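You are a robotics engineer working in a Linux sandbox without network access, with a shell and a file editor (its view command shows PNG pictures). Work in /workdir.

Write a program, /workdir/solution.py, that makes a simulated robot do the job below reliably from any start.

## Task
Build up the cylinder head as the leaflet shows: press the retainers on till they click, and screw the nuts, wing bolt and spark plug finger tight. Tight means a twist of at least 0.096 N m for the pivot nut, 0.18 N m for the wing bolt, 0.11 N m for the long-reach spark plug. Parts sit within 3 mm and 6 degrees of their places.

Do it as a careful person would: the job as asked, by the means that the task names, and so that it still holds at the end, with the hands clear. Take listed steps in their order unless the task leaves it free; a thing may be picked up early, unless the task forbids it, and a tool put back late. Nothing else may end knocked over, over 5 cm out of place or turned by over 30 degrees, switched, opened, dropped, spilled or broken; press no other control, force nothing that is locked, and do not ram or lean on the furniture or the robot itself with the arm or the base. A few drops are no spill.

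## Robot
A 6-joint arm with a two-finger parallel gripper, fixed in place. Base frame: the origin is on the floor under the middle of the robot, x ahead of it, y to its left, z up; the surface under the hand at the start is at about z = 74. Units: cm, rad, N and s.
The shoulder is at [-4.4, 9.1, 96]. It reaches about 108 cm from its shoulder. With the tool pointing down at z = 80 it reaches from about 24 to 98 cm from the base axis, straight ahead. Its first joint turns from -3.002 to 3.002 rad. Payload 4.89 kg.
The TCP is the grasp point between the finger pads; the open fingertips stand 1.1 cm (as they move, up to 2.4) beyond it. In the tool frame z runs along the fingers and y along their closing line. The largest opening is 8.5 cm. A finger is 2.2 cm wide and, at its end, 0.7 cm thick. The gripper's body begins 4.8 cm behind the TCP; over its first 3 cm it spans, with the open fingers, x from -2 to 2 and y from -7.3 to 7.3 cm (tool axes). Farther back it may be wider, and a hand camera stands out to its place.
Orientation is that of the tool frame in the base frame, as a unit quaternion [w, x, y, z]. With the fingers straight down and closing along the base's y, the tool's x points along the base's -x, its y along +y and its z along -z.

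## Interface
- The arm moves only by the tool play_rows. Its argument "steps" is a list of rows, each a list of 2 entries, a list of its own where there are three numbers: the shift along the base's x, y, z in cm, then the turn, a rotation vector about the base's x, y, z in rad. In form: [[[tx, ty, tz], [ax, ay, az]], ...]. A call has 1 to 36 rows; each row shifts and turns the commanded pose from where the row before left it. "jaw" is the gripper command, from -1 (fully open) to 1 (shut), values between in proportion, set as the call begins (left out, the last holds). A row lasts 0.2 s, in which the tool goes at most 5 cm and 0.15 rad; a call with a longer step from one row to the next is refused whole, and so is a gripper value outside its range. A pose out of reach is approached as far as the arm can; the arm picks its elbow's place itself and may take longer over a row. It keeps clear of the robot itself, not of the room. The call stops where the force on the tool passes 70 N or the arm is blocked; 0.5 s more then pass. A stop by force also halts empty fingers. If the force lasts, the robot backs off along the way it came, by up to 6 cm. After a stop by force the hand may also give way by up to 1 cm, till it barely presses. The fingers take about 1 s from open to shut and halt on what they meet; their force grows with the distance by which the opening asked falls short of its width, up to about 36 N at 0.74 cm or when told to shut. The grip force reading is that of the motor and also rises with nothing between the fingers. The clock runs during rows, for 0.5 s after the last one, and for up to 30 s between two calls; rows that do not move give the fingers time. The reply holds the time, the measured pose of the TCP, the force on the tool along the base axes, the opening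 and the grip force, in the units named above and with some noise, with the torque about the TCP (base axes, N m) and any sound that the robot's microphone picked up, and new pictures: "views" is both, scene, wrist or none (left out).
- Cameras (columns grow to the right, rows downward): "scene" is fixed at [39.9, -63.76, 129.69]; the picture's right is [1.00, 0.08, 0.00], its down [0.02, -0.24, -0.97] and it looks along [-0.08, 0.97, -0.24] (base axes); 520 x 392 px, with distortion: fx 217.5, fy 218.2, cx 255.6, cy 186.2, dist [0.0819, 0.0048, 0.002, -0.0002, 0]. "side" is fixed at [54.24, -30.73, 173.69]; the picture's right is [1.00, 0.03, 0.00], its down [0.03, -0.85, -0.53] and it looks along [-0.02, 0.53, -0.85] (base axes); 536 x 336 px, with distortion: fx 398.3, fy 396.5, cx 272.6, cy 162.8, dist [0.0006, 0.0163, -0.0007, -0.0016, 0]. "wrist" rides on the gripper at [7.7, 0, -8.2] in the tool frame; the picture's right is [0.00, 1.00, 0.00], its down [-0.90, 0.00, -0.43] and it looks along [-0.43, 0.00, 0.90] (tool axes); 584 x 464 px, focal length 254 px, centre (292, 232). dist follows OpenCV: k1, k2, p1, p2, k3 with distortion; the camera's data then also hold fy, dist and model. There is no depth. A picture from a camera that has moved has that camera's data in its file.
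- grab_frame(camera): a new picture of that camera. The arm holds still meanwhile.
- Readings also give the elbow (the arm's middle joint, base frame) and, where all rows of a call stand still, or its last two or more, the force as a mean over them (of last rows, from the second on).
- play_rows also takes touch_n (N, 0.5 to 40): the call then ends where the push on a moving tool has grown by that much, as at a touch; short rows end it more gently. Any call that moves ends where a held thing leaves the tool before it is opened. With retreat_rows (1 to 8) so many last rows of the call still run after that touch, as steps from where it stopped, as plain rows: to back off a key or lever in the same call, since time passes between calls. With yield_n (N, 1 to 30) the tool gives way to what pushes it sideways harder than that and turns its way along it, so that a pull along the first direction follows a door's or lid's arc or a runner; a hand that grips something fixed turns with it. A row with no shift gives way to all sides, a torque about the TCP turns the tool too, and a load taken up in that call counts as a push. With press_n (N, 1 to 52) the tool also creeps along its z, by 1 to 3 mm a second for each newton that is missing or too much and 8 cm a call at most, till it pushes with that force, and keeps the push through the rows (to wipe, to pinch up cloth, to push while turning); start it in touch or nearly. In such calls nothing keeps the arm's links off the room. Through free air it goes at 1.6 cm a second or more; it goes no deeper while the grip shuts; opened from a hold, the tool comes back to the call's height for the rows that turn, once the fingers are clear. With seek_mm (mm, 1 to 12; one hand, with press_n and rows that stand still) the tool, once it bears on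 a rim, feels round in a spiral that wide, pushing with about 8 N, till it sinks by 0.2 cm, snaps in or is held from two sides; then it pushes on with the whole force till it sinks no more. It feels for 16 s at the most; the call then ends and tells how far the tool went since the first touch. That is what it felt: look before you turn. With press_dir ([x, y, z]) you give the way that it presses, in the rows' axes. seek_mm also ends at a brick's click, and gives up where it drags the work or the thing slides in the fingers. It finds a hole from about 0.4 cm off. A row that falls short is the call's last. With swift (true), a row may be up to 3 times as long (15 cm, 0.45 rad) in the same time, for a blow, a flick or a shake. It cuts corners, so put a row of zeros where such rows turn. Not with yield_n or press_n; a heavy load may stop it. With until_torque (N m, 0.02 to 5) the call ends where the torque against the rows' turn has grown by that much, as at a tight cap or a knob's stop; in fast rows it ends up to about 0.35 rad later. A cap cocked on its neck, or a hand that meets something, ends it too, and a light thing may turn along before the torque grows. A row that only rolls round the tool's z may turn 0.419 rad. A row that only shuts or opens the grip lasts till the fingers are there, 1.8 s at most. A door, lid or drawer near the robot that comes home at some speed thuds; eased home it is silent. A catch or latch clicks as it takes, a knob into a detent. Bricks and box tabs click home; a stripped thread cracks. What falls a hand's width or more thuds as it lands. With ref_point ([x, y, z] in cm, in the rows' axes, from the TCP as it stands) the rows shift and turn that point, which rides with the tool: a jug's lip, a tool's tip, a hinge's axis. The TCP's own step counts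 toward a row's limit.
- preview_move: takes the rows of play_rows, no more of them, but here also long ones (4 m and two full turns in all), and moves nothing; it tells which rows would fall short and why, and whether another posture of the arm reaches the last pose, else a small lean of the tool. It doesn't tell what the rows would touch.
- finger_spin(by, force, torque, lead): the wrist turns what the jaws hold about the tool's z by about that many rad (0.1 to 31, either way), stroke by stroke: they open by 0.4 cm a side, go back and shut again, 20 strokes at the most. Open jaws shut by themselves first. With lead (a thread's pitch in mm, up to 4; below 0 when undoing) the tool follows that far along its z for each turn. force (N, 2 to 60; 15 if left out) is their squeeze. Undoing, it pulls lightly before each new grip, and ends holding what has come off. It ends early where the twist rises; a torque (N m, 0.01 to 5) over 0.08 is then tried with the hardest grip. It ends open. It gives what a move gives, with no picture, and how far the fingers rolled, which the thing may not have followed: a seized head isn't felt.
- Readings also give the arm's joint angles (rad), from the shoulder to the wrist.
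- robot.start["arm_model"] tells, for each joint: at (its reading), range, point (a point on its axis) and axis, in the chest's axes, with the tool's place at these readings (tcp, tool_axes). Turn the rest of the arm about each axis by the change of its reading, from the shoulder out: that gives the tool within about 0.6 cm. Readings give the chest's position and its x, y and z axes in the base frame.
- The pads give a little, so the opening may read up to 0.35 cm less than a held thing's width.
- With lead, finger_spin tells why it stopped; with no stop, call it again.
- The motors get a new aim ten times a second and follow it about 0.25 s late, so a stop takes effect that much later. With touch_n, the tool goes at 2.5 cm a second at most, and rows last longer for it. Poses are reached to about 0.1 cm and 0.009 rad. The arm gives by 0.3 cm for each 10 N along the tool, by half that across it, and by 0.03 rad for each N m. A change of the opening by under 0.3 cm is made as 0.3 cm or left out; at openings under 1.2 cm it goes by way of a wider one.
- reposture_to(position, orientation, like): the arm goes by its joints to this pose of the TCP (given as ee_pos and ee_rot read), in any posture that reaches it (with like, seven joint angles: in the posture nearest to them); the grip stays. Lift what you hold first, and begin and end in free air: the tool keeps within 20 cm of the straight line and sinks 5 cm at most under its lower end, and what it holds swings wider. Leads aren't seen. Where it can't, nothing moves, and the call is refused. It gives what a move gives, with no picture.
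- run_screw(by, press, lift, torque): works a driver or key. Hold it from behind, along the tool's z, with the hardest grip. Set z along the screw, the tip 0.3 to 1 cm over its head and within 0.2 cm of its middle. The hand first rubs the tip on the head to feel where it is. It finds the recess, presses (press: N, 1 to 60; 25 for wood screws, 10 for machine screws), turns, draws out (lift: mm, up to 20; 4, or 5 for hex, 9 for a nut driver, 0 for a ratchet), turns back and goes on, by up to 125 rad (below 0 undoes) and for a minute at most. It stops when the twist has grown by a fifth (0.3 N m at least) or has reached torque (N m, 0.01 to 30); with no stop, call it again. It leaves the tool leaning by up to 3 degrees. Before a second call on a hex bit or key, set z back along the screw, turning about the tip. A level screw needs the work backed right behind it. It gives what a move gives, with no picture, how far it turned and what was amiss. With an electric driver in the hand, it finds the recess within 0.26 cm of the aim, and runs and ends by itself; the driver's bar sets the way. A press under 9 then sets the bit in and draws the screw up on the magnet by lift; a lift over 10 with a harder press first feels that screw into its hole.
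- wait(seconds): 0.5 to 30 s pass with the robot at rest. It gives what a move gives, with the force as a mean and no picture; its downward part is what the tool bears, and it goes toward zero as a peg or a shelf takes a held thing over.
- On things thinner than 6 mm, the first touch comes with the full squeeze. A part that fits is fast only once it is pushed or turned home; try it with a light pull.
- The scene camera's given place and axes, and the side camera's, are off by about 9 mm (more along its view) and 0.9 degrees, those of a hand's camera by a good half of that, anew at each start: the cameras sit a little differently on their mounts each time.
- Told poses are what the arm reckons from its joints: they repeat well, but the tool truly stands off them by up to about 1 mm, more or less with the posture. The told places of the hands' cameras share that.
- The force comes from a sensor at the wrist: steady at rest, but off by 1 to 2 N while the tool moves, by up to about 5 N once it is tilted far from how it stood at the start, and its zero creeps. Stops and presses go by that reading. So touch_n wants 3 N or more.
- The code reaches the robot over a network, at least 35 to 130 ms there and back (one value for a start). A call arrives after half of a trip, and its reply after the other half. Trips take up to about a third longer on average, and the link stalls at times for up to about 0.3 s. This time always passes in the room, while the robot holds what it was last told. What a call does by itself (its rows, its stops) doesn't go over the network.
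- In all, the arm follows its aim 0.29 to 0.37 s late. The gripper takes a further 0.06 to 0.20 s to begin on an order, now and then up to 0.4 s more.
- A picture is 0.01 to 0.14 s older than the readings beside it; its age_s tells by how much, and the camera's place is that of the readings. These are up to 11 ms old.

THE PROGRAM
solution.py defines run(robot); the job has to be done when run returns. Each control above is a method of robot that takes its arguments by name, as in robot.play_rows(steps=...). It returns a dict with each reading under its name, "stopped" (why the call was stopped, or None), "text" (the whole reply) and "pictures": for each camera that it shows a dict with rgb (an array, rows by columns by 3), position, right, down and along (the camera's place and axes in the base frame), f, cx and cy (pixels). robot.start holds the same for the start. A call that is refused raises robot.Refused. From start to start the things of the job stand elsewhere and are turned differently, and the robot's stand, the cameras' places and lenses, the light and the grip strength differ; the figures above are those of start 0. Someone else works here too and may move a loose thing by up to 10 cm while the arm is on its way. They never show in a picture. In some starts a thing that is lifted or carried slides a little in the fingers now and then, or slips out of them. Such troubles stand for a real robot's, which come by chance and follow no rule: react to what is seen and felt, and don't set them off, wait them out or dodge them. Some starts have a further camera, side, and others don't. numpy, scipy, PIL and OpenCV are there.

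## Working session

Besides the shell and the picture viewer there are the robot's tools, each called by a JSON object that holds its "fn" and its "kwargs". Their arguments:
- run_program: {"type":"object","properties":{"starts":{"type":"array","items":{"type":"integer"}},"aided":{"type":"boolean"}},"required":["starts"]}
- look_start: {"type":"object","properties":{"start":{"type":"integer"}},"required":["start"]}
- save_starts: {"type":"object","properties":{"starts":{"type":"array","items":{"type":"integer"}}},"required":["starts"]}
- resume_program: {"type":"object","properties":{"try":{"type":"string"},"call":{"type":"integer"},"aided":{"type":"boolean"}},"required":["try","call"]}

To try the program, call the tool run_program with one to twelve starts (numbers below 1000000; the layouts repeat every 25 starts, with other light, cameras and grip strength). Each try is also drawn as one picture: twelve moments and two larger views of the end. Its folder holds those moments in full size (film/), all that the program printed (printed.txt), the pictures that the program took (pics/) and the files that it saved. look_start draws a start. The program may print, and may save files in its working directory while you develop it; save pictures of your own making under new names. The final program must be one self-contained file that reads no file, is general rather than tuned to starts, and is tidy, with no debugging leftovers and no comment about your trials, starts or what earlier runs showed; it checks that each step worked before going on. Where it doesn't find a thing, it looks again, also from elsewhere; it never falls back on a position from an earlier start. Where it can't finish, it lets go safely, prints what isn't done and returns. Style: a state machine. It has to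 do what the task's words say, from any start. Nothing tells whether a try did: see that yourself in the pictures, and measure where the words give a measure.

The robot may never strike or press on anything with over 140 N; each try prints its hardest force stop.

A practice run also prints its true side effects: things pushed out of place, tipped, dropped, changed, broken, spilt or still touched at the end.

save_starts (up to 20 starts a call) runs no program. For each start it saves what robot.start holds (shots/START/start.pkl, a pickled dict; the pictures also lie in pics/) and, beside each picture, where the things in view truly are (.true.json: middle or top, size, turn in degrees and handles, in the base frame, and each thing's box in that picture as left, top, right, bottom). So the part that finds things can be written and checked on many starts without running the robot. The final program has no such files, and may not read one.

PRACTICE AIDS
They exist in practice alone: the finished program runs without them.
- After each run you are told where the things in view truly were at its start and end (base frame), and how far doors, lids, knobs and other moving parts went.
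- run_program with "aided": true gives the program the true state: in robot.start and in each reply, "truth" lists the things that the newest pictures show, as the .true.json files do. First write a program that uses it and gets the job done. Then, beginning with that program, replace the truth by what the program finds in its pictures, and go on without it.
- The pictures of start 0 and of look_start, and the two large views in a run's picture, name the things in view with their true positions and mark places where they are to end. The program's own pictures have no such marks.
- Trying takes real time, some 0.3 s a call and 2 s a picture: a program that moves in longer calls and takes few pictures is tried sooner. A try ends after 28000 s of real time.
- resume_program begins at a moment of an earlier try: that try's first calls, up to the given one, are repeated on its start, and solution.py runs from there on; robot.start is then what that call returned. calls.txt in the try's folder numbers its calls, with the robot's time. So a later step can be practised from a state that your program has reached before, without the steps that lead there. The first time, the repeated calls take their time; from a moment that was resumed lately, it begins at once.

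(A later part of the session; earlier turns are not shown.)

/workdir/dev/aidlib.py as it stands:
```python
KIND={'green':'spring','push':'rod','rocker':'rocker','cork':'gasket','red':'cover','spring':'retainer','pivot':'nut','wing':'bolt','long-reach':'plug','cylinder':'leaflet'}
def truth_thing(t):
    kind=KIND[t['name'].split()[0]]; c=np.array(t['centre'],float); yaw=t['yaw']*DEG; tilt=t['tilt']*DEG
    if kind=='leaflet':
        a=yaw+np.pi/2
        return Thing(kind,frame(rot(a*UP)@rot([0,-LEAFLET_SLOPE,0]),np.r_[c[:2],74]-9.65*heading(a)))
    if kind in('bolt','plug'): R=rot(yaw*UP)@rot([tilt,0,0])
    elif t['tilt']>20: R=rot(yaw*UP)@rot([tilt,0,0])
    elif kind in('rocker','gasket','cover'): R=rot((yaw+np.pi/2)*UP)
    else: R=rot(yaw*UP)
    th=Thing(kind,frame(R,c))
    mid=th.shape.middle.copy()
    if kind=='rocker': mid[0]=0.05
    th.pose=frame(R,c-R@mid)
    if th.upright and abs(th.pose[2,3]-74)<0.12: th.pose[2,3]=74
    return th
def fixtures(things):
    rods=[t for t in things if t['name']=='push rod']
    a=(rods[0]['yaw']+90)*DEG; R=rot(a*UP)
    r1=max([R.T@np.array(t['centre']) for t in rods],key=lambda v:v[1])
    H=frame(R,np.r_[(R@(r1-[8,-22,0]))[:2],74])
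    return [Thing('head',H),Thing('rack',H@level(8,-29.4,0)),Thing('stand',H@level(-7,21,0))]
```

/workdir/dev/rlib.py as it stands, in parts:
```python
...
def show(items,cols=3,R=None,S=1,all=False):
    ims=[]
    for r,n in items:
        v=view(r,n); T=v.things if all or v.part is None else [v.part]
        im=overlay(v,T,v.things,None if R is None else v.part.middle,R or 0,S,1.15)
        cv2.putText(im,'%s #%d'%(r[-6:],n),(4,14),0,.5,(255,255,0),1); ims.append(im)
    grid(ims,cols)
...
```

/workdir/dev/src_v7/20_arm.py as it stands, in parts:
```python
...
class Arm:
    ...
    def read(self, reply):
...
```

```bash
cd /workdir; tail -25 runs/053_start1137/log.txt | cut -c1-220; ls runs/053_start1137; tail -30 runs/053_start1137/calls.txt | cut -c1-200; cat dev/drop.py
```

```text
    #582 t1536 n8 {'touch_n': 15} p(30.55,53.35,81.87) w0.65 f(0.20,-0.70,0.10) tq0.00 r-1.41  
== put #582 gasket cpu 76 rss 374
    #583 t1541 n17  p(50.26,43.10,95.13) w0.65 f(-0.20,-0.90,0.60) tq-0.01 r-1.80  
    #584 t1543 n5 {'jaw': 0.6352941176470588} p(50.16,43.08,94.34) w1.60 f(0.35,-0.69,0.32) tq0.00 r-1.80  
    #585 t1544 n3 {'views': 'scene'} p(50.15,43.08,94.34) w1.60 f(0.31,-0.70,0.45) tq-0.02 r-1.80  
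DROP gasket 18/19 from (-0.04,0.02,18.05) lands [('(0.50,-0.31,10.94)', 7)]
NOTE put(gasket): dropped
== recover #585 gasket cpu 78 rss 374
== recover #585 gasket cpu 78 rss 374
    #586 t1546 n1 {'jaw': 0.4352941176470587} p(50.15,43.08,94.35) w2.41 f(0.31,-0.70,0.47) tq-0.02 r-1.80  
    #587 t1548 n8  p(50.14,43.09,99.35) w2.41 f(-0.20,-1.20,0.00) tq-0.02 r-1.80  
== check #587 gasket cpu 78 rss 374
    #588 t1552 n10 {'jaw': -1.0} p(53.73,46.69,100.03) w8.53 f(-0.60,-1.10,0.10) tq0.01 r-2.35  
    #589 t1553 n1 {'views': 'wrist'} p(53.72,46.69,100.05) w8.53 f(-0.51,-0.83,0.24) tq0.00 r-2.35  
    #590 t1557 n20 {'jaw': -1.0} p(53.75,46.69,100.10) w8.53 f(0.00,-0.80,0.00) tq-0.01 r-0.79  
    #591 t1558 n1 {'views': 'wrist'} p(53.75,46.69,100.09) w8.53 f(-0.05,-0.50,0.01) tq-0.01 r-0.79  
    #592 t1563 n21 {'jaw': -1.0} p(53.71,46.65,100.10) w8.53 f(-0.60,-0.80,0.60) tq-0.01 r0.79  
    #593 t1564 n1 {'views': 'wrist'} p(53.71,46.65,100.10) w8.53 f(-0.72,-0.73,0.81) tq-0.01 r0.79  
    #594 t1569 n21 {'jaw': -1.0} p(53.75,46.63,100.01) w8.53 f(0.00,-0.90,0.90) tq-0.01 r2.36  
    #595 t1570 n1 {'views': 'wrist'} p(53.76,46.63,100.03) w8.53 f(-0.07,-0.84,0.90) tq-0.01 r2.36  
INSP gasket like 0.69 off(-0.16,-0.25,-0.02) rot(0.66,-0.82,-1.53) err (-0.51,-0.43,-0.78) tilt 1/7 truth [54.3, 46.8, 85.0] y-47 t7
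== choose #595  cpu 78 rss 374
== finish #595  cpu 78 rss 374
    #596 t1572 n5  p(53.73,46.63,108.07) w8.53 f(-0.20,-0.90,0.00) tq-0.01 r2.36  
END green valve spring [53.7, 50.4, 85.2] y25 t0; push rod [53.9, 43.2, 82.7] y-30 t0; rocker arm [55.6, 44.8, 88.3] y-45 t0; green valve spring [57.4, 46.7, 85.2] y124 t0; push rod [50.2, 46.7, 82.7] y-30 t0; rocker arm
calls.txt
film
film.png
log.txt
pics
printed.txt
solution.py
views.pkl
567 1496.7 s play_rows
568 1497.6 s play_rows
569 1502.4 s play_rows
570 1503.3 s play_rows
571 1508.2 s play_rows
572 1509.2 s play_rows
573 1517.0 s play_rows
574 1517.9 s play_rows
575 1523.3 s play_rows
576 1524.3 s play_rows
577 1526.1 s play_rows
578 1529.0 s play_rows
579 1531.2 s play_rows
580 1532.7 s play_rows
581 1533.6 s play_rows
582 1535.9 s play_rows
583 1541.4 s play_rows
584 1543.2 s play_rows
585 1544.5 s play_rows
586 1545.6 s play_rows
587 1547.9 s play_rows
588 1551.7 s play_rows
589 1552.6 s play_rows
590 1557.4 s play_rows
591 1558.3 s play_rows
592 1563.2 s play_rows
593 1564.2 s play_rows
594 1569.1 s play_rows
595 1570.0 s play_rows
596 1572.1 s play_rows

class Dropper(Dev):
    """Opens the fingers once somewhere on the way of each part, to practise the recovery."""
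    def __init__(s,robot):
        super().__init__(robot); s.rng=np.random.default_rng(int(abs(np.sum(robot.start['pictures']['wrist']['rgb'][::7,::7].astype(int))))); s.dropped=set(); s.drops=[]
    def carry(s,goal):
        key=len(s.steps)
        if s.drops.count(key)>=REPEAT or s.place.name!='seat' or s.part.kind not in DROP or s.rng.random()>CHANCE: return super().carry(goal)
        s.drops.append(key); arm=s.arm; s.setbacks=0; s.bench.mirages=[]; s.part.failed_grasps=[]
        way=s.planner.route(goal,arm.width,[s.part],apply(s.held,s.part.points()))
        k=int(len(way)*s.rng.uniform(LATE,1.0))
        if k>2: arm.play(way[:k-1])
        try: arm.play(way[max(k-1,0):k+2],jaw=arm.jaw(arm.width+0.9),rest=3)
        except Slip: pass
        arm.rest(3,views='scene'); p=apply(arm.pose@s.held,s.part.shape.middle); H=inverse(s.bench.head.pose)
        known=[t.middle for t in s.bench.things if t is not s.part and t.kind==s.part.kind]
        c=[x for x in s.truth if KIND.get(x['name'].split()[0])==s.part.kind and all(np.linalg.norm(x['centre']-m)>.6 for m in known)]
        s.log('DROP %s %d/%d from %s lands %s'%(s.part.kind,k,len(way),f2(apply(H,p)),[(f2(apply(H,x['centre'])),x['tilt']) for x in c]))
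        raise Slip('dropped')
    def finish(s):
        if s.steps: s.log('GIVEUP %s %s'%(s.steps[0].kind,s.setback))
        return super().finish()
    def note(s,text): s.log('NOTE '+text)
def run(robot): Dropper(robot).run()
```

```bash
cd /workdir; cat > /tmp/t.py <<'E'
exec(open('dev/rlib.py').read())
show([('053_start1137',n) for n in (589,591,593,595)],2,150,2)
E
python /tmp/t.py; cat src/50_vision*
```

```text
# ---------------------------------------------------------------------------------------------
# Seeing
# ---------------------------------------------------------------------------------------------

# Brightness and two colour differences; the latter count for more, as shadows leave them alone.
OPPONENT = np.array([[1 / 3, 1 / 3, 1 / 3], [1.0, -1.0, 0.0], [0.35, 0.35, -0.7]], np.float32)


def gripper(opening):
    """The gripper's shape in the tool frame. It hides things; only its pads' edges are looked for."""
    tip, half = fingertip(opening), opening / 2
    spread = opening / MAX_OPENING

    def strip(depth, y0, y1):
        return oblong(depth, (y1 - y0) / 2) + (0, (y0 + y1) / 2)

    face = np.vstack([oblong(1.1, 1.875, 0.5)[:8], oblong(1.1, 1.875)[2:]])
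    solids = [prism(oblong(3.9, 5.5, 2), -9, -5.6, role="plain")]
    for yaw in (0, np.pi):
        finger = [prism(face, -half - 0.74, -half - 0.04, (0, tip - 1.875)).moved(ON_EDGE),
                  Solid(strip(0.9, half + 0.75, half + 1.9), strip(0.8, half + 0.75, half + 1.4),
                        tip - 3.8, tip - 0.7, "plain"),
                  Solid(strip(2.0, 0.4 + spread, 6.6), strip(1.5, half + 0.3, half + 2.8),
                        -6.5, tip - 4.2, "plain")]
        solids += [solid.moved(level(0, 0, 0, yaw)) for solid in finger]
    return Shape(solids)


def sample(image, pixels):
    """The image's values at any array of pixel positions."""
    flat = np.asarray(pixels, np.float32).reshape(-1, 2)
    padded = np.vstack([flat, np.zeros((-len(flat) % 512 + 512, 2), np.float32)]).reshape(-1, 512, 2)
    values = cv2.remap(image, padded, None, cv2.INTER_LINEAR)
    return values.reshape(-1, *image.shape[2:])[:len(flat)].reshape(*np.shape(pixels)[:-1], *image.shape[2:])


def edge_field(colour, noise):
    """At each pixel the edge's direction, doubled, as a vector that is near 1 long on a clear edge."""
    gx, gy = (cv2.Sobel(colour, cv2.CV_32F, *order, scale=1 / 8) for order in ((1, 0), (0, 1)))
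    xx, yy, xy = (gx * gx).sum(2), (gy * gy).sum(2), (gx * gy).sum(2)
    return np.dstack([xx - yy, 2 * xy]) / (xx + yy + noise ** 2)[..., None]


def doubled(normals):
    return np.stack([normals[..., 0] ** 2 - normals[..., 1] ** 2, 2 * normals[..., 0] * normals[..., 1]], -1)


def log_colour(colours):
    red, green, blue = np.log(colours.reshape(-1, 3) + 4.0).T
    return np.median([red - green, blue - green, (red + green + blue) / 3], 1)


class Camera:
    """How the wrist camera sits: as told, and how far it truly stands off that."""

    def __init__(self):
        self.offset = np.zeros(6)
        self.mounts = []

    def correction(self, offset=None):
        offset = self.offset if offset is None else offset
        return frame(rot(offset[3:]), offset[:3])

    @property
    def mount(self):
        mean = np.mean(self.mounts, 0)
        return frame(Rotation.from_matrix(mean[:3, :3]).as_matrix(), mean[:3, 3])


class View:
    """A picture of the wrist camera. Its filtered forms are large, so only those last used are kept."""

    def __init__(self, camera, picture, tool, opening):
        axes = np.array([picture["right"], picture["down"], picture["along"]]).T
        self.camera = camera
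        self.told = frame(Rotation.from_matrix(axes).as_matrix(), picture["position"])
        camera.mounts.append(inverse(tool) @ self.told)
        self.tool = self.told @ inverse(camera.mount)
        self.gripper = Thing("gripper", self.tool, gripper(opening))
        self.rgb = np.ascontiguousarray(picture["rgb"], np.uint8)
        self.size = np.array(self.rgb.shape[1::-1])
        self.focal, self.centre = picture["f"], np.array([picture["cx"], picture["cy"]]) - 0.5
        self.window = 1
        slope = np.linalg.norm(np.diff(self.colour[:self.size[1] // 2], axis=1), axis=2)
        self.noise = np.float32(2.5 * np.median(slope))
        self.usual = log_colour(self.rgb[:self.size[1] // 2:4, ::4])

    @property
    @functools.lru_cache(10)
    def colour(self):
        return cv2.GaussianBlur(cv2.transform(self.rgb.astype(np.float32), OPPONENT), (0, 0), 0.8)

    @property
    @functools.lru_cache(12)
    def field(self):
        """The edges inside the view's window."""
        return edge_field(self.colour, self.noise) * self.window

    @property
    def pose(self):
        return self.told @ self.camera.correction()

    def project(self, points, pose=None):
        local = apply(inverse(self.pose if pose is None else pose), points)
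        return self.centre + self.focal * local[..., :2] / np.maximum(local[..., 2:], 0.5)

    def inside(self, pixels, margin=4):
        return ((pixels > margin) & (pixels < self.size - margin)).all(-1)

    def open_area(self, things=(), margin=5):
        """1 at the pixels that neither the gripper nor one of the things covers. The head's base
        plate counts as open, for parts may lie on it."""
        area = np.ones(self.rgb.shape[:2], np.uint8)
        for thing in [self.gripper, *things]:
            for corners in thing.shape.corners[thing.kind == "head":]:
                hull = cv2.convexHull(self.project(apply(thing.pose, corners)).astype(np.int32))
                cv2.fillConvexPoly(area, hull, 0)
        return cv2.erode(area, np.ones((margin, margin), np.uint8))

    def features(self):
        """Rays to the picture's distinct spots, and their descriptors."""
        sift = cv2.SIFT_create(1200, contrastThreshold=0.008, enable_precise_upscale=True)
        spots, descriptors = sift.detectAndCompute(cv2.cvtColor(self.rgb, cv2.COLOR_RGB2GRAY),
                                                   self.open_area(margin=21))
        pixels = np.array([spot.pt for spot in spots]).reshape(-1, 2)
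        return unit(np.c_[(pixels - self.centre) / self.focal, np.ones(len(pixels))]), descriptors


class Outline:
    """The edge points of a thing that one view should show, with their normals in the picture."""

    def __init__(self, thing, view, others):
        eye = view.pose[:3, 3]
        shown = thing.shape.outline(apply(inverse(thing.pose), eye))
        points = apply(thing.pose, thing.shape.edges[shown, 0])
        pixels = view.project(points)
        along = view.project(points + 0.01 * thing.shape.edges[shown, 1] @ thing.pose[:3, :3].T) - pixels
        length = 100 * np.linalg.norm(along, axis=1) * np.linalg.norm(points - eye, axis=1) / view.focal
        keep = view.inside(pixels) & (length > 0.3)
        sight = unit(eye - thing.middle)
        for other in [view.gripper, *others]:
            aside = np.linalg.norm(np.cross(other.middle - thing.middle, sight))
            if other is not thing and keep.any() and aside < other.shape.radius + thing.shape.radius:
                keep[keep] = ~other.hides(points[keep], eye)
        self.view, self.index = view, shown[keep]
        self.share = keep.mean() if len(keep) else 0.0
        self.points, self.weights = thing.shape.edges[self.index, 0], np.minimum(length[keep], 1)
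        self.normals = unit(along[keep])[:, ::-1] * (1, -1)

    def agreement(self, poses):
        """For each pose of the thing, how well each point lies on an edge of its direction."""
        pixels = self.view.project(apply_each(poses, self.points))
        return (sample(self.view.field, pixels) * doubled(self.normals)).sum(-1)

    def nearest_edges(self, pose, reach):
        """For each point the place along its normal where the picture has an edge, and its weight."""
        pixels = self.view.project(apply(pose, self.points))
        steps = np.arange(-reach - 1, reach + 1.01, 0.5)
        across = pixels[:, None] + steps[:, None] * self.normals[:, None]
        sideways = (self.normals[:, ::-1] * (1, -1))[:, None]
        profile = sum(sample(self.view.colour, across + k * sideways) for k in (-1, 0, 1)) / 3
        slope = np.linalg.norm(profile[:, 2:] - profile[:, :-2], axis=2)
        middle = slope[:, 1:-1]
        peaks = np.where((middle >= slope[:, :-2]) & (middle >= slope[:, 2:]), middle, 0)
        merit = peaks / (peaks + 2 * self.view.noise) * np.exp(-0.5 * (steps[2:-2] / reach) ** 2)
        best, rows = merit.argmax(1), np.arange(len(pixels))
        before, peak, after = (slope[rows, best + k] for k in range(3))
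        offset = steps[best + 2] + 0.25 * (before - after) / np.minimum(before - 2 * peak + after, -1e-6)
        strength = peaks[rows, best] ** 2
        return ((pixels * self.normals).sum(1) + np.where(strength > 0, offset, 0),
                strength / (strength + (2 * self.view.noise) ** 2))


class Doubt:
    """How far a pose may be off: spreads along and about three axes through a pivot."""

    def __init__(self, pose, pivot, shift, turn, axes=np.eye(3)):
        self.pose, self.pivot = pose, pivot
        self.shifts, self.turns = axes * np.asarray(shift, float), axes * np.asarray(turn, float)

    def poses(self, amounts):
        """The poses that are off by so many spreads, six numbers to a row."""
        turn = Rotation.from_rotvec(amounts[:, 3:] @ self.turns.T).as_matrix()
        poses = np.tile(np.eye(4), (len(amounts), 1, 1))
        poses[:, :3, :3] = turn @ self.pose[:3, :3]
        poses[:, :3, 3] = self.pivot + turn @ (self.pose[:3, 3] - self.pivot) + amounts[:, :3] @ self.shifts.T
        return poses


def outlines(thing, views, others):
    found = [Outline(thing, view, others) for view in views]
    return [outline for outline in found if len(outline.points) >= 8]


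def likeness(seen, poses):
    """For each pose, how well the views show the outlines there: 0 by chance, 1 at best."""
    if not seen:
        return np.zeros(len(poses))
    return np.average(np.hstack([outline.agreement(poses) for outline in seen]), 1,
                      np.hstack([outline.weights for outline in seen]))


def fit(thing, views, others, doubt, tries=400):
    """Moves the thing, within the doubt, to where its edges lie on those of the pictures.
    Gives its likeness there."""
    amounts, scatter = np.zeros(6), 1.0
    random = np.random.default_rng(0)
    for _ in range(3):
        thing.pose = doubt.poses(amounts[None])[0]
        seen = outlines(thing, views, others)
        if not seen:
            return 0.0
        trials = amounts + np.vstack([np.zeros(6), scatter * random.normal(size=(tries, 6))])
        amounts = trials[np.argmax(likeness(seen, doubt.poses(trials)) - 0.003 * (trials ** 2).sum(1))]
        scatter *= 0.4
    for reach in (3.0, 2.0, 1.5, 1.5):
        thing.pose = doubt.poses(amounts[None])[0]
        seen = outlines(thing, views, others)
        if not seen:
            return 0.0
        targets, weights = np.hstack([outline.nearest_edges(thing.pose, reach) for outline in seen])
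        for _ in range(3):
            poses = doubt.poses(amounts + np.vstack([np.zeros(6), 0.01 * np.eye(6)]))
            places = np.hstack([(outline.view.project(apply_each(poses, outline.points)) * outline.normals).sum(-1)
                                for outline in seen])
            error, slopes = targets - places[0], (places[1:] - places[0]) / 0.01
            weighted = slopes * weights / (1 + (error / (0.35 * reach)) ** 2)
            amounts = amounts + np.linalg.solve(weighted @ slopes.T + 4 * np.eye(6), weighted @ error - 4 * amounts)
    thing.pose = doubt.poses(amounts[None])[0]
    return likeness(seen, thing.pose[None])[0]


def calibrate(camera, views):
    """Finds how the camera truly sits from spots that several views share. Gives the table's height."""
    features = [view.features() for view in views]
    pairs = []
    for (a, (rays_a, keys_a)), (b, (rays_b, keys_b)) in itertools.combinations(zip(views, features), 2):
        if 4 < gap(a.told, b.told) < 45 and min(len(rays_a), len(rays_b)) > 2:
            pairs += [(a.told, rays_a[best.queryIdx], b.told, rays_b[best.trainIdx])
                      for best, second in cv2.BFMatcher().knnMatch(keys_a, keys_b, k=2)
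                      if best.distance < 0.72 * second.distance]
    if len(pairs) < 40:
        return None
    told_a, rays_a, told_b, rays_b = map(np.array, zip(*pairs))
    axes = camera.mount[:3, :3]
    *across_tool, along_tool = axes @ camera.offset[:3]

    def widened(free):
        """The whole offset; its part along the tool does not show in pictures and stays as it is."""
        return np.r_[np.r_[free[:2], along_tool] @ axes, free[2:]]

    def sights(offset):
        a, b = told_a @ camera.correction(offset), told_b @ camera.correction(offset)
        return (a[:, :3, 3], np.einsum("nij,nj->ni", a[:, :3, :3], rays_a),
                b[:, :3, 3], np.einsum("nij,nj->ni", b[:, :3, :3], rays_b))

    def misses(offset):
        eye_a, a, eye_b, b = sights(offset)
        across_a, across_b = np.cross(unit(eye_b - eye_a), a), np.cross(unit(eye_b - eye_a), b)
        miss = (across_a * b).sum(1) / np.sqrt((across_a ** 2 + across_b ** 2).sum(1) + 1e-6)
        return np.r_[views[0].focal * miss, offset * np.repeat([0.6, 30], 3)]

    free = np.r_[across_tool, camera.offset[3:]]
    for scale in (4, 1.5, 0.5):
        free = least_squares(lambda free: misses(widened(free)), free, loss="cauchy", f_scale=scale,
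                             x_scale=[1, 1, 0.02, 0.02, 0.02]).x
    camera.offset = widened(free)
    eye_a, a, eye_b, b = sights(camera.offset)
    normal = np.cross(a, b)
    good = (abs(misses(camera.offset)[:-6]) < 1) & (np.linalg.norm(normal, axis=1) > 0.15)
    ranges = (np.cross(eye_b - eye_a, b) * normal).sum(1)[good] / (normal ** 2).sum(1)[good]
    heights = eye_a[good, 2] + ranges * a[good, 2]
    if len(heights) < 20:
        return None
    commonest = max(heights, key=lambda height: np.exp(-((heights - height) / 0.25) ** 2).sum())
    return float(np.median(heights[abs(heights - commonest) < 0.3]))
```

View /tmp/a.png

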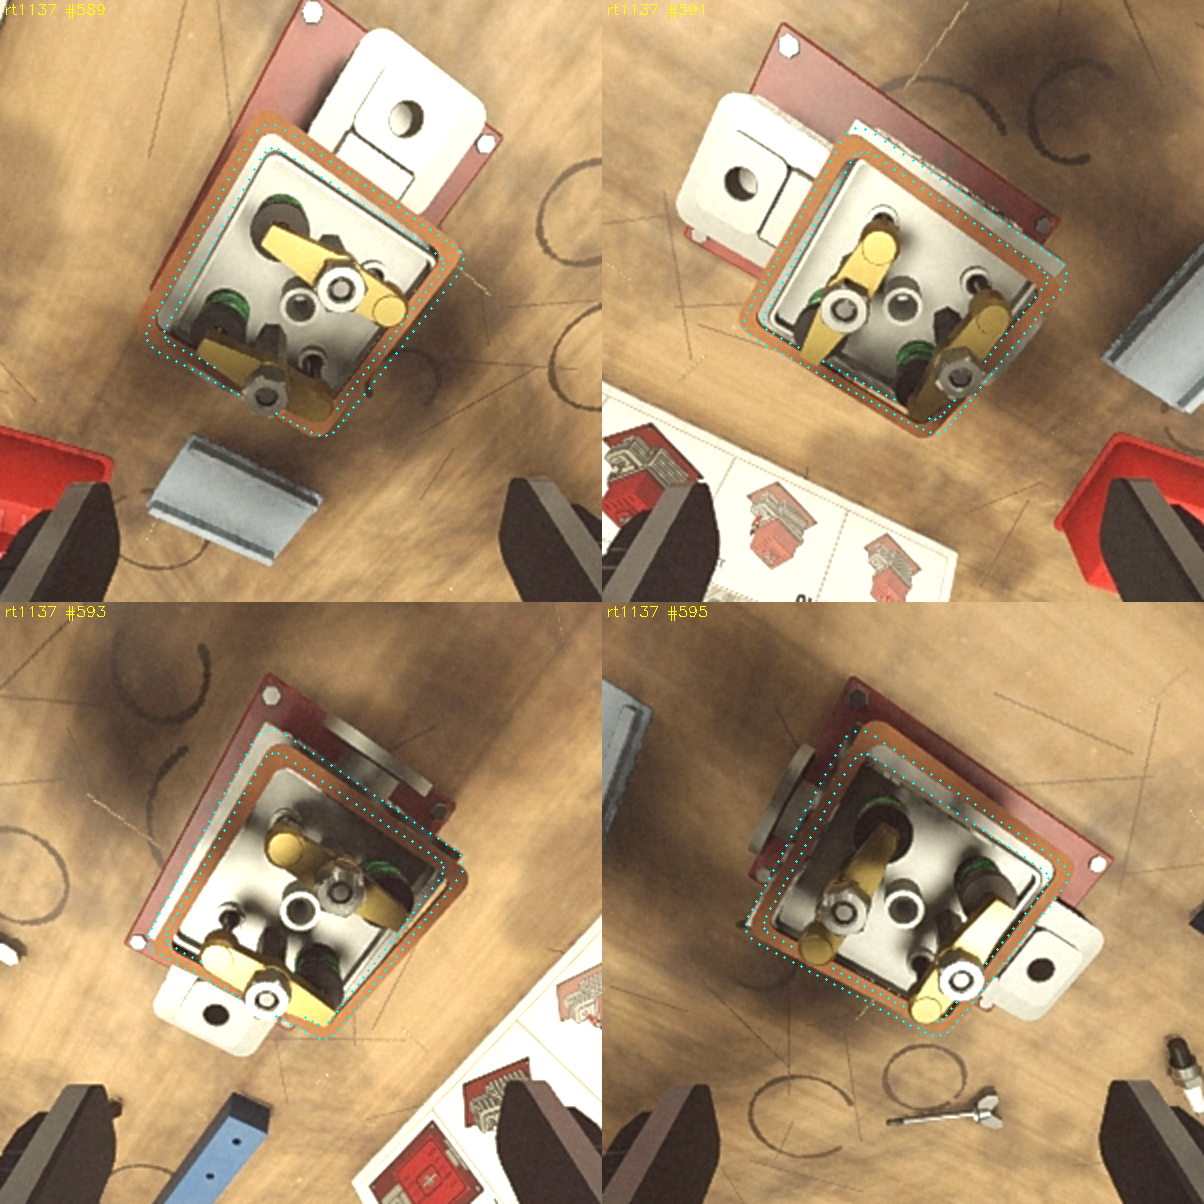

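```bash
cd /workdir; cat src/55_search* src/57_change*
```

```text
class Chart:
    """The views' edges laid onto level planes over a square of the table, to search things on."""

    def __init__(self, views, table, centre, half, cell, known=()):
        self.table, self.cell = table, cell
        self.count = fft.next_fast_len(int(2 * half / cell))
        self.corner = np.asarray(centre[:2]) - cell * self.count / 2
        self.views = [(view, view.open_area(known).astype(np.float32)) for view in views]
        self.spectra = {}

    def spectrum(self, height):
        if height not in self.spectra:
            total = np.zeros((self.count, self.count, 2), np.float32)
            weights = np.full((self.count, self.count), 0.02, np.float32)
            steps = self.cell * np.arange(self.count, dtype=np.float32)
            for view, area in self.views:
                back = inverse(view.pose)
                origin = apply(back, [*self.corner, self.table + height])
                plane = np.c_[back[:3, :2] * self.cell, origin]
                lens = np.array([[view.focal, 0, view.centre[0]], [0, view.focal, view.centre[1]], [0, 0, 1]])
                colour, shown = (cv2.warpPerspective(image, lens @ plane, weights.shape,
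                                                     flags=cv2.INTER_LINEAR | cv2.WARP_INVERSE_MAP)
                                 for image in (view.colour, area))
                x, y, z = (view.pose[:3, 3] - [*self.corner, self.table + height]).astype(np.float32)
                squared = (steps - x) ** 2 + (steps[:, None] - y) ** 2 + z ** 2
                weight = cv2.erode(shown, None) * (z ** 2 / squared) ** 2 * (900 / squared)
                weight *= origin[2] + back[2, 0] * steps + back[2, 1] * steps[:, None] > 1
                total += weight[..., None] * edge_field(colour, view.noise * view.focal * self.cell / np.sqrt(squared))
                weights += weight
            field = cv2.GaussianBlur(total / weights[..., None], (0, 0), 0.6)
            self.spectra[height] = fft.fft2(field[..., 0] + 1j * field[..., 1])
        return self.spectra[height]

    def search(self, kind, rest, period, count, within=np.inf):
        """The likeliest poses of a thing that rests so, turned any way about the vertical, with its
        middle within some distance of the chart's."""
        shape = SHAPES[kind]
        rest = shifted(rest, -apply(rest, shape.middle) * [1, 1, 0])
        edges = shape.edges[shape.outline(apply(inverse(rest), 500 * UP))]
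        points, directions = apply(rest, edges[:, 0]), edges[:, 1] @ rest[:3, :3].T
        grade = 1.5 * self.cell
        heights = np.round(np.round(points[:, 2] / grade) * grade, 2)
        useful = np.hypot(directions[:, 0], directions[:, 1]) > 0.5
        layers = sorted(set(heights), key=lambda height: -(useful & (heights == height)).sum())[:3]
        useful &= np.isin(heights, layers)
        places = (points[:, 0] + 1j * points[:, 1]) / self.cell
        phases = -np.exp(2j * np.arctan2(directions[:, 1], directions[:, 0])) / useful.sum()
        best = np.zeros((self.count, self.count), np.float32)
        yaws = np.zeros_like(best)
        turns = max(1, int(period * abs(places).max() / 2))
        for yaw in np.arange(turns) * period / turns:
            product = 0
            for height in layers:
                chosen = useful & (heights == height)
                cells = np.round(places[chosen] * np.exp(1j * yaw))
                kernel = np.zeros(best.shape, np.complex64)
                np.add.at(kernel, (cells.imag.astype(int), cells.real.astype(int)), phases[chosen] * np.exp(2j * yaw))
                product = product + self.spectrum(height) * fft.fft2(kernel).conj()
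            match = fft.ifft2(product).real
            yaws[match > best] = yaw
            np.maximum(best, match, out=best)
        best *= self.cell * np.hypot(*np.indices(best.shape) - self.count / 2) < within
        reach = int(0.9 / self.cell) * 2 + 3
        rows, columns = np.nonzero((best == cv2.dilate(best, np.ones((reach, reach)))) & (best > 0.1))
        order = np.argsort(-best[rows, columns])[:count]
        return [level(*(self.corner + self.cell * np.array([column, row])), self.table, yaws[row, column]) @ rest
                for row, column in zip(rows[order], columns[order])]


# How things rest, each with the turn after which it looks the same: first as they are laid out,
# then as they may lie after a fall.
RESTS = {
    "head": [(STANDING, FULL)],
    "rack": [(STANDING, FULL)],
    "leaflet": [(frame(rot([0, -LEAFLET_SLOPE, 0])), FULL)],
    "cover": [(STANDING, np.pi), (overturned("cover"), np.pi),
              (lying("cover"), FULL), (lying("cover", 90 * DEG), FULL)],
    "gasket": [(level(0, 0, STAND_HEIGHT), np.pi), (STANDING, np.pi)],
    "spring": [(STANDING, 0), (lying("spring"), np.pi)],
    "retainer": [(STANDING, 0), (overturned("retainer"), 0), (lying("retainer"), FULL)],
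    "nut": [(STANDING, 60 * DEG), (lying("nut"), np.pi)],
    "rocker": [(STANDING, FULL), (overturned("rocker"), FULL),
               (lying("rocker", 90 * DEG), FULL), (lying("rocker", -90 * DEG), FULL)],
    "rod": [(lying("rod"), np.pi)],
    "bolt": [(lying("bolt", 90 * DEG), FULL), (lying("bolt", 90 * DEG, 0.65), FULL)],
    "plug": [(lying("plug"), FULL), (lying("plug", lift=0.65), FULL)],
}
# Each thing's colour against the bench's: the logarithms of red over green, of blue over green,
# and of the brightness.
STEEL = (-0.1, 0.12, 0.0)
TINTS = {
    "head": (-0.11, 0.14, -0.2), "rack": (-0.29, 0.41, -0.1), "leaflet": (-0.15, 0.18, 0.5),
    "cover": (0.71, 0.12, -0.4), "gasket": (0.2, -0.11, -0.2), "spring": (-0.38, -0.16, -0.3),
    "retainer": (0.02, 0.07, -0.75), "rocker": (0.02, -0.22, -0.2), "nut": STEEL, "rod": STEEL,
    "bolt": STEEL, "plug": STEEL,
}


def tint(thing, seen):
    """The thing's colour just inside its edges, against the picture's usual colour."""
    tints = []
    for outline in seen:
        point, _, first, second = thing.shape.edges[outline.index].transpose(1, 0, 2)
        inner = np.vstack([point + 0.22 * way for way in (-unit(first + second), unit(first - second))])
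        inner = inner[thing.shape.contains(inner)]
        if len(inner):
            view = outline.view
            colours = sample(view.rgb, view.project(apply(thing.pose, inner)))
            tints.append(log_colour(colours) - view.usual)
    return np.median(tints, 0) if tints else np.full(3, 9.0)


class Change:
    """Where a view differs from one taken before from the same place, apart from things that are
    known to have moved, and the view with no edges elsewhere."""

    def __init__(self, before, stock, view, bench):
        ground = [(x, y, 25) for x in (-9, 9) for y in (-9, 9)]
        mapping = cv2.getPerspectiveTransform(*(each.project(apply(view.pose, ground)).astype(np.float32)
                                                for each in (before, view)))
        old = cv2.warpPerspective(before.colour, mapping, tuple(view.size), borderMode=cv2.BORDER_REPLICATE)
        old *= np.median(view.colour[..., 0]) / np.median(old[..., 0])
        excess = np.maximum(view.colour - cv2.dilate(old, None), cv2.erode(old, None) - view.colour).clip(0)
        moved = [thing for these, those in ((stock, bench.things), (bench.things, stock)) for thing in these
                 if not any(other.kind == thing.kind and np.linalg.norm(other.middle - thing.middle) < 0.7
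                            for other in those)]
        self.valid = view.open_area(moved)
        differs = (np.linalg.norm(excess, axis=2) > 6 + 2 * view.noise).astype(np.uint8)
        differs = cv2.morphologyEx(differs, cv2.MORPH_CLOSE, np.ones((7, 7), np.uint8))
        self.mask = cv2.dilate(differs, None) * self.valid
        self.view = copy.copy(view)
        self.view.window = cv2.dilate(self.mask, None)[..., None]


class Silhouette:
    """Where a view shows the colour of a part that is much more colourful than all round it."""

    def __init__(self, view, kind):
        logs = np.log(view.rgb + 4.0)
        hue = logs[..., ::2] - logs[..., 1:2] - view.usual[:2] - TINTS[kind][:2]
        self.view, self.valid = view, view.open_area()
        self.mask = cv2.medianBlur((np.linalg.norm(hue, axis=2) < 0.35).astype(np.uint8), 5) * self.valid


def batches(array, size=4000):
    """The array in pieces that are small enough to work on at once."""
    return [array[first:first + size] for first in range(0, len(array), size)]


def marked_space(traces, bench, corner, cell, counts):
    """A grid of cells, true where most of the views that see the cell show a change or a silhouette."""
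    def marked(points):
        shown, seen = np.zeros((2, len(points)))
        for trace in traces:
            pixels = trace.view.project(points)
            sees = sample(trace.valid, pixels) > 0
            for thing in bench.things:
                sees[sees] = ~thing.hides(points[sees], trace.view.pose[:3, 3])
            shown, seen = shown + sees * sample(trace.mask, pixels), seen + sees
        return (shown > 0.6 * seen + 0.5) & (bench.distance(points, bench.unseen, 1.0) > -0.4)

    cells = corner.astype(np.float32) + cell * np.indices(counts, np.float32).reshape(3, -1).T
    votes = np.concatenate([sum(sample(trace.mask, trace.view.project(batch)) for trace in traces)
                            for batch in batches(cells)])
    space = np.zeros(len(cells), bool)
    for index in batches(np.flatnonzero(votes >= 2)):
        space[index] = marked(cells[index])
    return space.reshape(counts)


def poses_filling(kind, space, corner, cell, count):
    """Poses, of any orientation, in which a thing lies as far as can be inside the true cells."""
    random = np.random.default_rng(0)
    shape, apart = SHAPES[kind], distance_transform_edt(~space) * cell
    points = random.uniform(-shape.radius, shape.radius, (200000, 3)) + shape.middle
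    points = np.vstack([batch[shape.distance(batch) < 0] for batch in batches(points)])[:60] - shape.middle

    def fill(turns, middles, blur):
        places = (points @ turns.transpose(0, 2, 1) + middles[:, None] - corner) / cell
        index = np.clip(np.round(places), 0, np.array(space.shape) - 1).astype(int)
        return (1 / (1 + (apart[tuple(index.T)] / blur) ** 2)).mean(0) - (places[..., 2] < -1).mean(1)

    turns = Rotation.random(20000, random).as_matrix()
    turns[::2] = (Rotation.from_rotvec(random.uniform(0, FULL, (10000, 1)) * UP).as_matrix()
                  @ random.choice([rest[:3, :3] for rest, _ in RESTS[kind]], 10000))
    middles = (corner + cell * random.choice(np.argwhere(space), 20000)
               - np.einsum("nij,nj->ni", turns, random.choice(points, 20000)))
    scores = np.concatenate([fill(*batch, 0.2 * shape.radius) for batch in zip(batches(turns), batches(middles))])
    results = []
    for k in np.argsort(-scores)[:3 * count]:
        turn, middle = turns[k], middles[k]
        for spread in np.geomspace(0.25, 0.03, 8):
            steps = np.vstack([np.zeros(6), random.normal(0, spread, (150, 6))])
            trials = Rotation.from_rotvec(steps[:, :3]).as_matrix() @ turn, middle + 0.6 * shape.radius * steps[:, 3:]
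            scores = fill(*trials, 0.2 + spread * shape.radius)
            turn, middle = (each[scores.argmax()] for each in trials)
        results.append((scores.max(), frame(turn, middle - turn @ shape.middle)))
    return [pose for _, pose in sorted(results, key=lambda result: -result[0])[:count]]
```

```bash
cd /workdir; cat src/30_bench*
```

```text
# ---------------------------------------------------------------------------------------------
# Shapes
# ---------------------------------------------------------------------------------------------


class Solid:
    """A convex body between two level outlines. The camera looks for its edges unless it is
    'plain'; a 'mark' is only a line on another body."""

    def __init__(self, bottom, top, z0, z1, role="body"):
        self.low = np.c_[bottom, np.full(len(bottom), z0)]
        self.high = np.c_[top, np.full(len(top), z1)]
        self.role = role
        self.round = False

    def moved(self, pose):
        self.low, self.high = apply(pose, self.low), apply(pose, self.high)
        return self

    def faces(self):
        """The normals of the sides, the bottom and the top, and a point on each."""
        sides = unit(np.cross(np.roll(self.low, -1, 0) - self.low, self.high - self.low))
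        up = unit(np.cross(self.low, np.roll(self.low, -1, 0)).sum(0))
        return np.vstack([sides, -up, up]), np.vstack([self.low, self.low[0], self.high[0]])

    def points(self):
        """Points all over the sides."""
        rings = np.linspace(self.low, self.high, int(np.linalg.norm(self.high[0] - self.low[0]) / 1.5) + 2)
        if self.round:
            return rings[:, ::4].reshape(-1, 3)
        return np.vstack([np.linspace(a, b, int(np.linalg.norm(b - a) / 2.5) + 1, endpoint=False)
                          for ring in rings for a, b in zip(ring, np.roll(ring, -1, 0))])

    def edges(self, spacing):
        """Rows of a point on an edge, the edge's direction and the normals of its two faces."""
        *sides, down, up = self.faces()[0]
        lines = []
        for k, side in enumerate(sides):
            following = (k + 1) % len(sides)
            lines.append((self.high[k], self.high[following], side, up))
            if self.role == "body":
                lines.append((self.low[k], self.low[following], side, down))
                lines.append((self.low[k], self.high[k], sides[k - 1], side))
        rows = []
        for a, b, first, second in lines:
            count = int(np.linalg.norm(b - a) / spacing + 0.7)
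            rows += [(a + (b - a) * (k + 0.5) / count, unit(b - a), first, second) for k in range(count)]
        return rows


def polygon(width, sides):
    """The outline of a regular polygon, by its width across the flats."""
    angles = (np.arange(sides) + 0.5) * 2 * np.pi / sides
    return width / 2 / np.cos(np.pi / sides) * np.c_[np.cos(angles), np.sin(angles)]


def oblong(half_x, half_y, corner=0.0):
    """The outline of a rectangle with rounded corners."""
    steps = np.linspace(0, np.pi / 2, 4) if corner else [0.0]
    return np.array([np.array([sx * (half_x - corner), sy * (half_y - corner)])
                     + corner * heading(k * np.pi / 2 + step)[:2]
                     for k, (sx, sy) in enumerate([(1, 1), (-1, 1), (-1, -1), (1, -1)]) for step in steps])


def prism(outline, z0, z1, at=(0, 0), role="body"):
    outline = np.add(outline, at)
    return Solid(outline, outline, z0, z1, role)


def drum(width, z0, z1, at=(0, 0), top=None, role="body"):
    sides = 20 if width > 1 else 16
    solid = Solid(polygon(width, sides) + at, polygon(top or width, sides) + at, z0, z1, role)
    solid.round = True
    return solid


def mark(outline, z, at=(0, 0)):
    return prism(outline, z - 0.01, z, at, "mark")


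def hole(width, z, at=(0, 0)):
    return mark(polygon(width, 12 if width > 0.7 else 8), z, at)


class Shape:
    """Solids joined to one thing, with points along the edges that a camera can see of it."""

    def __init__(self, solids, spacing=0.25, margin=0.0):
        self.margin = margin
        self.bodies = [solid for solid in solids if solid.role != "mark"]
        faces = [solid.faces() for solid in self.bodies]
        self.normals = np.vstack([normals for normals, _ in faces])
        self.offsets = np.concatenate([(normals * points).sum(1) for normals, points in faces])
        self.firsts = np.cumsum([0] + [len(normals) for normals, _ in faces[:-1]])
        self.corners = [np.vstack([solid.low, solid.high]) for solid in self.bodies]
        low = np.array([corners.min(0) for corners in self.corners])
        high = np.array([corners.max(0) for corners in self.corners])
        self.centres, self.halves = (low + high) / 2, (high - low) / 2
        self.round = np.array([solid.round for solid in self.bodies])
        self.middle = (low.min(0) + high.max(0)) / 2
        self.radius = np.linalg.norm(np.vstack(self.corners) - self.middle, axis=1).max()
        edges, marks = [np.array([row for solid in solids if solid.role == role
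                                  for row in solid.edges(spacing)]).reshape(-1, 4, 3)
                        for role in ("body", "mark")]
        point, _, first, second = edges.transpose(1, 0, 2)
        buried = sum(self.contains(point + 0.02 * way) for way in (first + second, first - second, second - first))
        self.edges = np.vstack([edges[buried % 2 == 0], marks])

    def contains(self, points):
        heights = points @ self.normals.T - self.offsets
        return (np.maximum.reduceat(heights, self.firsts, 1) < 0).any(1)

    def hides(self, points, eye):
        """Whether the shape stands between each point and the eye."""
        near = points @ self.normals.T - self.offsets + 0.02
        far = eye @ self.normals.T - self.offsets + 0.02
        share = near / np.where(near == far, 1e-9, near - far)
        enter = np.where(near > 0, np.where(far > 0, 2, share), 0)
        leave = np.where(far > 0, share, 1)
        return (np.maximum.reduceat(enter, self.firsts, 1) < np.minimum.reduceat(leave, self.firsts, 1)).any(1)

    def outline(self, eye):
        """Which edge points show from the eye: creases, and the contours of round faces."""
        point, _, first, second = self.edges.transpose(1, 0, 2)
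        a, b = ((eye - point) * first).sum(1) > 0, ((eye - point) * second).sum(1) > 0
        shown = np.flatnonzero(np.where((first * second).sum(1) > 0.8, a != b, a | b))
        return shown[~self.hides(point[shown], eye)]

    def distance(self, points):
        """How far each point is from the boxes and drums round the bodies; negative inside."""
        offset = np.abs(points[..., None, :] - self.centres)
        excess = offset - self.halves
        radial = np.hypot(offset[..., 0], offset[..., 1]) - self.halves[:, 0]
        excess[..., 0] = np.where(self.round, radial, excess[..., 0])
        excess[..., 1] = np.where(self.round, -99, excess[..., 1])
        each = np.linalg.norm(np.maximum(excess, 0), axis=-1) + np.minimum(excess.max(-1), 0)
        return each.min(-1) - self.margin


# ---------------------------------------------------------------------------------------------
# What stands on the bench
# ---------------------------------------------------------------------------------------------

# The head's frame has its origin on the table under the centre post, x toward the valves and the
# plug hole toward -y. A part's frame has its origin at the end that goes on first and its z upward
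# when fitted; a rocker's x points to its tapered end.
SIDES = (-2.6, 2.6)
VALVE_X, SOCKET_X = 2.6, -2.4
PLUG_HOLE = (0.0, -9.0)
STUD_TOP = 16.0
RACK_HOLES = {"rod": [(0, 7.45), (0, 2.95)], "bolt": [(0, -2.03)], "plug": [(0, -7.32)]}
STAND_HEIGHT = 1.4
LEAFLET_SLOPE = 54 * DEG
WING = np.array([(0.3, 8.2), (1.1, 8.2), (1.75, 8.95), (1.73, 9.72), (1.0, 9.76), (0.3, 9.05)])
STANDING = frame()
ON_EDGE = frame(rot([np.pi / 2, 0, 0]))
FLIPPED = frame(rot([np.pi, 0, 0]))

SHAPES = {
    "spring": Shape([drum(2.21, 0, 2.37), hole(1.68, 2.37)]),
    "retainer": Shape([drum(1.55, 0, 0.3), drum(2.31, 0.3, 1.07), hole(0.7, 1.07), hole(0.7, 0).moved(FLIPPED)]),
    "nut": Shape([prism(polygon(1.66, 6), 0.03, 1.14), hole(0.95, 1.2), hole(1.6, 1.2)]),
    "rod": Shape([drum(0.55, 0.2, 10.25)], 0.32),
    "rocker": Shape([drum(1.87, 0.47, 1.33), drum(1.5, 0, 1.33, (-2.42, 0)), hole(0.97, 1.33),
                     prism([(-2.42, -0.74), (0, -0.74), (0, 0.74), (-2.42, 0.74)], 0.47, 1.33),
                     prism([(0, -0.85), (3.13, -0.41), (3.13, 0.41), (0, 0.85)], 0.47, 1.33),
                     prism(oblong(0.35, 0.3), 0, 0.47, (2.6, 0)),
                     hole(0.97, -0.47).moved(FLIPPED), hole(0.9, 0, (-2.42, 0)).moved(FLIPPED)]),
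    "gasket": Shape([prism(oblong(0.35, 5.3), 0, 0.27, (x, 0), "plain") for x in (-5.03, 5.03)]
                    + [prism(oblong(4.9, 0.35), 0, 0.27, (0, y), "plain") for y in (-5.45, 5.45)]
                    + [mark(oblong(5.39, 5.8, 0.8), 0.28), mark(oblong(4.68, 5.09, 0.55), 0.28)], 0.45),
    "cover": Shape([Solid(oblong(5.36, 5.76, 0.7), oblong(4.74, 5.14, 0.7), 0, 6.5),
                    prism(oblong(1.68, 2.3, 0.6), 6.5, 8.07), hole(0.7, 8.07)], 0.35),
    "bolt": Shape([drum(0.55, 0.23, 7.75), drum(1.62, 7.75, 7.95), drum(1.06, 7.95, 9.0)]
                  + [prism(WING, -0.2, 0.2).moved(level(0, 0, 0, yaw) @ ON_EDGE) for yaw in (0, np.pi)]),
    "plug": Shape([drum(1.35, 0, 1.87), drum(1.92, 1.87, 2.95), prism(polygon(2.1, 6), 2.95, 4.02),
                   drum(1.3, 4.02, 7.2, top=1.02), drum(0.45, 7.2, 8.1)]),
    "head": Shape([prism(oblong(7, 10), 0, 0.65, (0, -2.2)),
                   prism(oblong(5.2, 5.6, 1), 0.65, 9.4, role="plain"),
                   prism(oblong(5.38, 5.78), 9.4, 10.03), drum(1.78, 10.03, 12.03), hole(1.3, 12.03),
                   mark(oblong(4.62, 5.02, 0.5), 10.7), mark(oblong(4.42, 4.82, 0.3), 10.7),
                   prism(oblong(2, 2.65), 0.65, 4.4, (0, -7.65), "plain"),
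                   prism(oblong(3.6, 3.4), 4.4, 7.7, (0, -8.4), "plain"),
                   prism(oblong(1.9, 2.9), 7.7, 8.47, (0, -7.9), "plain"), hole(1.5, 8.47, PLUG_HOLE),
                   prism(oblong(3.1, 1.5), 4.7, 9.3, (0, 6.5), "plain")]
                  + [prism(oblong(0.1, 4.9), 10, 10.4, (x, 0), "plain") for x in (-4.52, 4.52)]
                  + [prism(oblong(4.5, 0.1), 10, 10.4, (0, y), "plain") for y in (-4.92, 4.92)]
                  + [drum(1.1, 0.65, 1.2, (x, y), role="plain") for x in (-6.1, 6.1) for y in (-11.15, 6.8)]
                  + [solid for y in SIDES for solid in (
                      drum(1.3, 10, 10.55, (SOCKET_X, y), role="plain"), hole(1.0, 10.6, (SOCKET_X, y)),
                      drum(1.4, 10, 13.6, (0, y), role="plain"), drum(0.78, 13.6, STUD_TOP, (0, y)),
                      drum(0.6, 10, 13.5, (VALVE_X, y), role="plain"))], 0.3),
    "rack": Shape([prism(oblong(1.67, 9.46), 0, 3), hole(0.72, 3, *RACK_HOLES["bolt"]),
                   hole(1.5, 3, *RACK_HOLES["plug"])], 0.3),
    "stand": Shape([prism(oblong(6, 4.3), 0, STAND_HEIGHT, role="plain")]),
    "leaflet": Shape([prism(oblong(16.4, 21), -25, 0, (16.4, 0), "plain"),
                      mark(oblong(16.4, 21), 0.01, (16.4, 0))], 1.0, margin=0.5),
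}
NAMES = {"spring": "valve spring", "retainer": "spring retainer", "rod": "push rod", "rocker": "rocker arm",
         "nut": "pivot nut", "gasket": "cover gasket", "cover": "rocker cover", "bolt": "wing bolt",
         "plug": "spark plug"}
SHAFTS = ("rod", "bolt", "plug")
REVERSIBLE = ("spring", "rod", "nut", "gasket")


def grounded(kind, rotation, lift=0.0):
    """The pose in which a part, turned so, just touches the ground."""
    return frame(rotation, (lift - (np.vstack(SHAPES[kind].corners) @ rotation[2]).min()) * UP)


def lying(kind, roll=0.0, lift=0.0):
    """A part's pose on its side, with its top end toward +x. The bolt rests on its collar."""
    pitch = 4.8 * DEG if kind == "bolt" else 0.0
    return grounded(kind, rot([0, np.pi / 2 - pitch, 0]) @ rot(roll * UP), lift)


def overturned(kind):
    return grounded(kind, FLIPPED[:3, :3])


class Thing:
    """Something on the bench. It is askew if it need not lie flat on the table."""

    def __init__(self, kind, pose, shape=None, askew=False):
        self.kind, self.pose = kind, pose
        self.shape = shape or SHAPES[kind]
        self.fitted, self.askew = False, askew
        self.failed_grasps = []

    @property
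    def middle(self):
        return apply(self.pose, self.shape.middle)

    @property
    def upright(self):
        return self.pose[2, 2] > 0.95

    @property
    def on_its_side(self):
        return abs(self.pose[2, 2]) < 0.7

    @property
    def upside_down(self):
        return self.pose[2, 2] <= -0.7

    @property
    def roll(self):
        """How a thing on its side is turned about its own axis."""
        return azimuth(self.pose[2, :2] * (-1, 1))

    @property
    def bottom(self):
        return apply(self.pose, np.vstack(self.shape.corners))[:, 2].min()

    @property
    def top(self):
        return apply(self.pose, np.vstack(self.shape.corners))[:, 2].max()

    def points(self):
        """Points all over the thing's bodies, in its own frame."""
        return np.vstack([solid.points() for solid in self.shape.bodies])

    def distance(self, points):
        return self.shape.distance(apply(inverse(self.pose), points))

    def hides(self, points, eye):
        back = inverse(self.pose)
        return self.shape.hides(apply(back, points), apply(back, eye))


class Bench:
    """The table's height, the things found on it and the outline of the area that they cover."""

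    def __init__(self, table):
        self.table = table
        self.things, self.unseen, self.mirages = [], [], []
        self.area = None

    def all(self, kind):
        return [thing for thing in self.things if thing.kind == kind]

    def loose(self, kind):
        return [thing for thing in self.all(kind) if not thing.fitted]

    @property
    def head(self):
        return self.all("head")[0]

    def outline_area(self):
        """Notes the area among the things, which is sure to be on the table."""
        spots = [thing.pose[:2, 3] for thing in self.things]
        self.area = cv2.convexHull(np.array(spots, np.float32))

    def room_round(self, thing, skip=()):
        """How near the thing comes to another one; negative if they overlap."""
        return self.distance(apply(thing.pose, thing.points()), [thing, *skip, *self.unseen]).min()

    def admits(self, thing):
        """Whether the thing can be where it seems to be. A shaft may stand in a hole, the gasket may
        lie round things, and other parts may sit round the head's studs or in the gasket's stand."""
        if thing.kind in SHAFTS and thing.upright:
            return True
        hollow = self.all("stand") + self.unseen
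        apart = self.distance(thing.middle + [0 * UP, 0.4 * UP], [thing, *self.all("head"), *hollow]).min()
        return ((apart > 0.15 or thing.kind == "gasket") and self.room_round(thing, hollow) > -0.6
                and thing.bottom > self.table - 0.4
                and all(np.linalg.norm(thing.middle - point) > 1.5 for point in self.mirages))

    def distance(self, points, skip=(), limit=9.0):
        """How far each point is from the nearest thing, up to a limit."""
        nearest = np.full(np.shape(points)[:-1], limit)
        for thing in self.things + self.unseen:
            if thing not in skip:
                close = np.linalg.norm(points - thing.middle, axis=-1) < thing.shape.radius + limit
                nearest[close] = np.minimum(nearest[close], thing.distance(points[close]))
        return nearest
```

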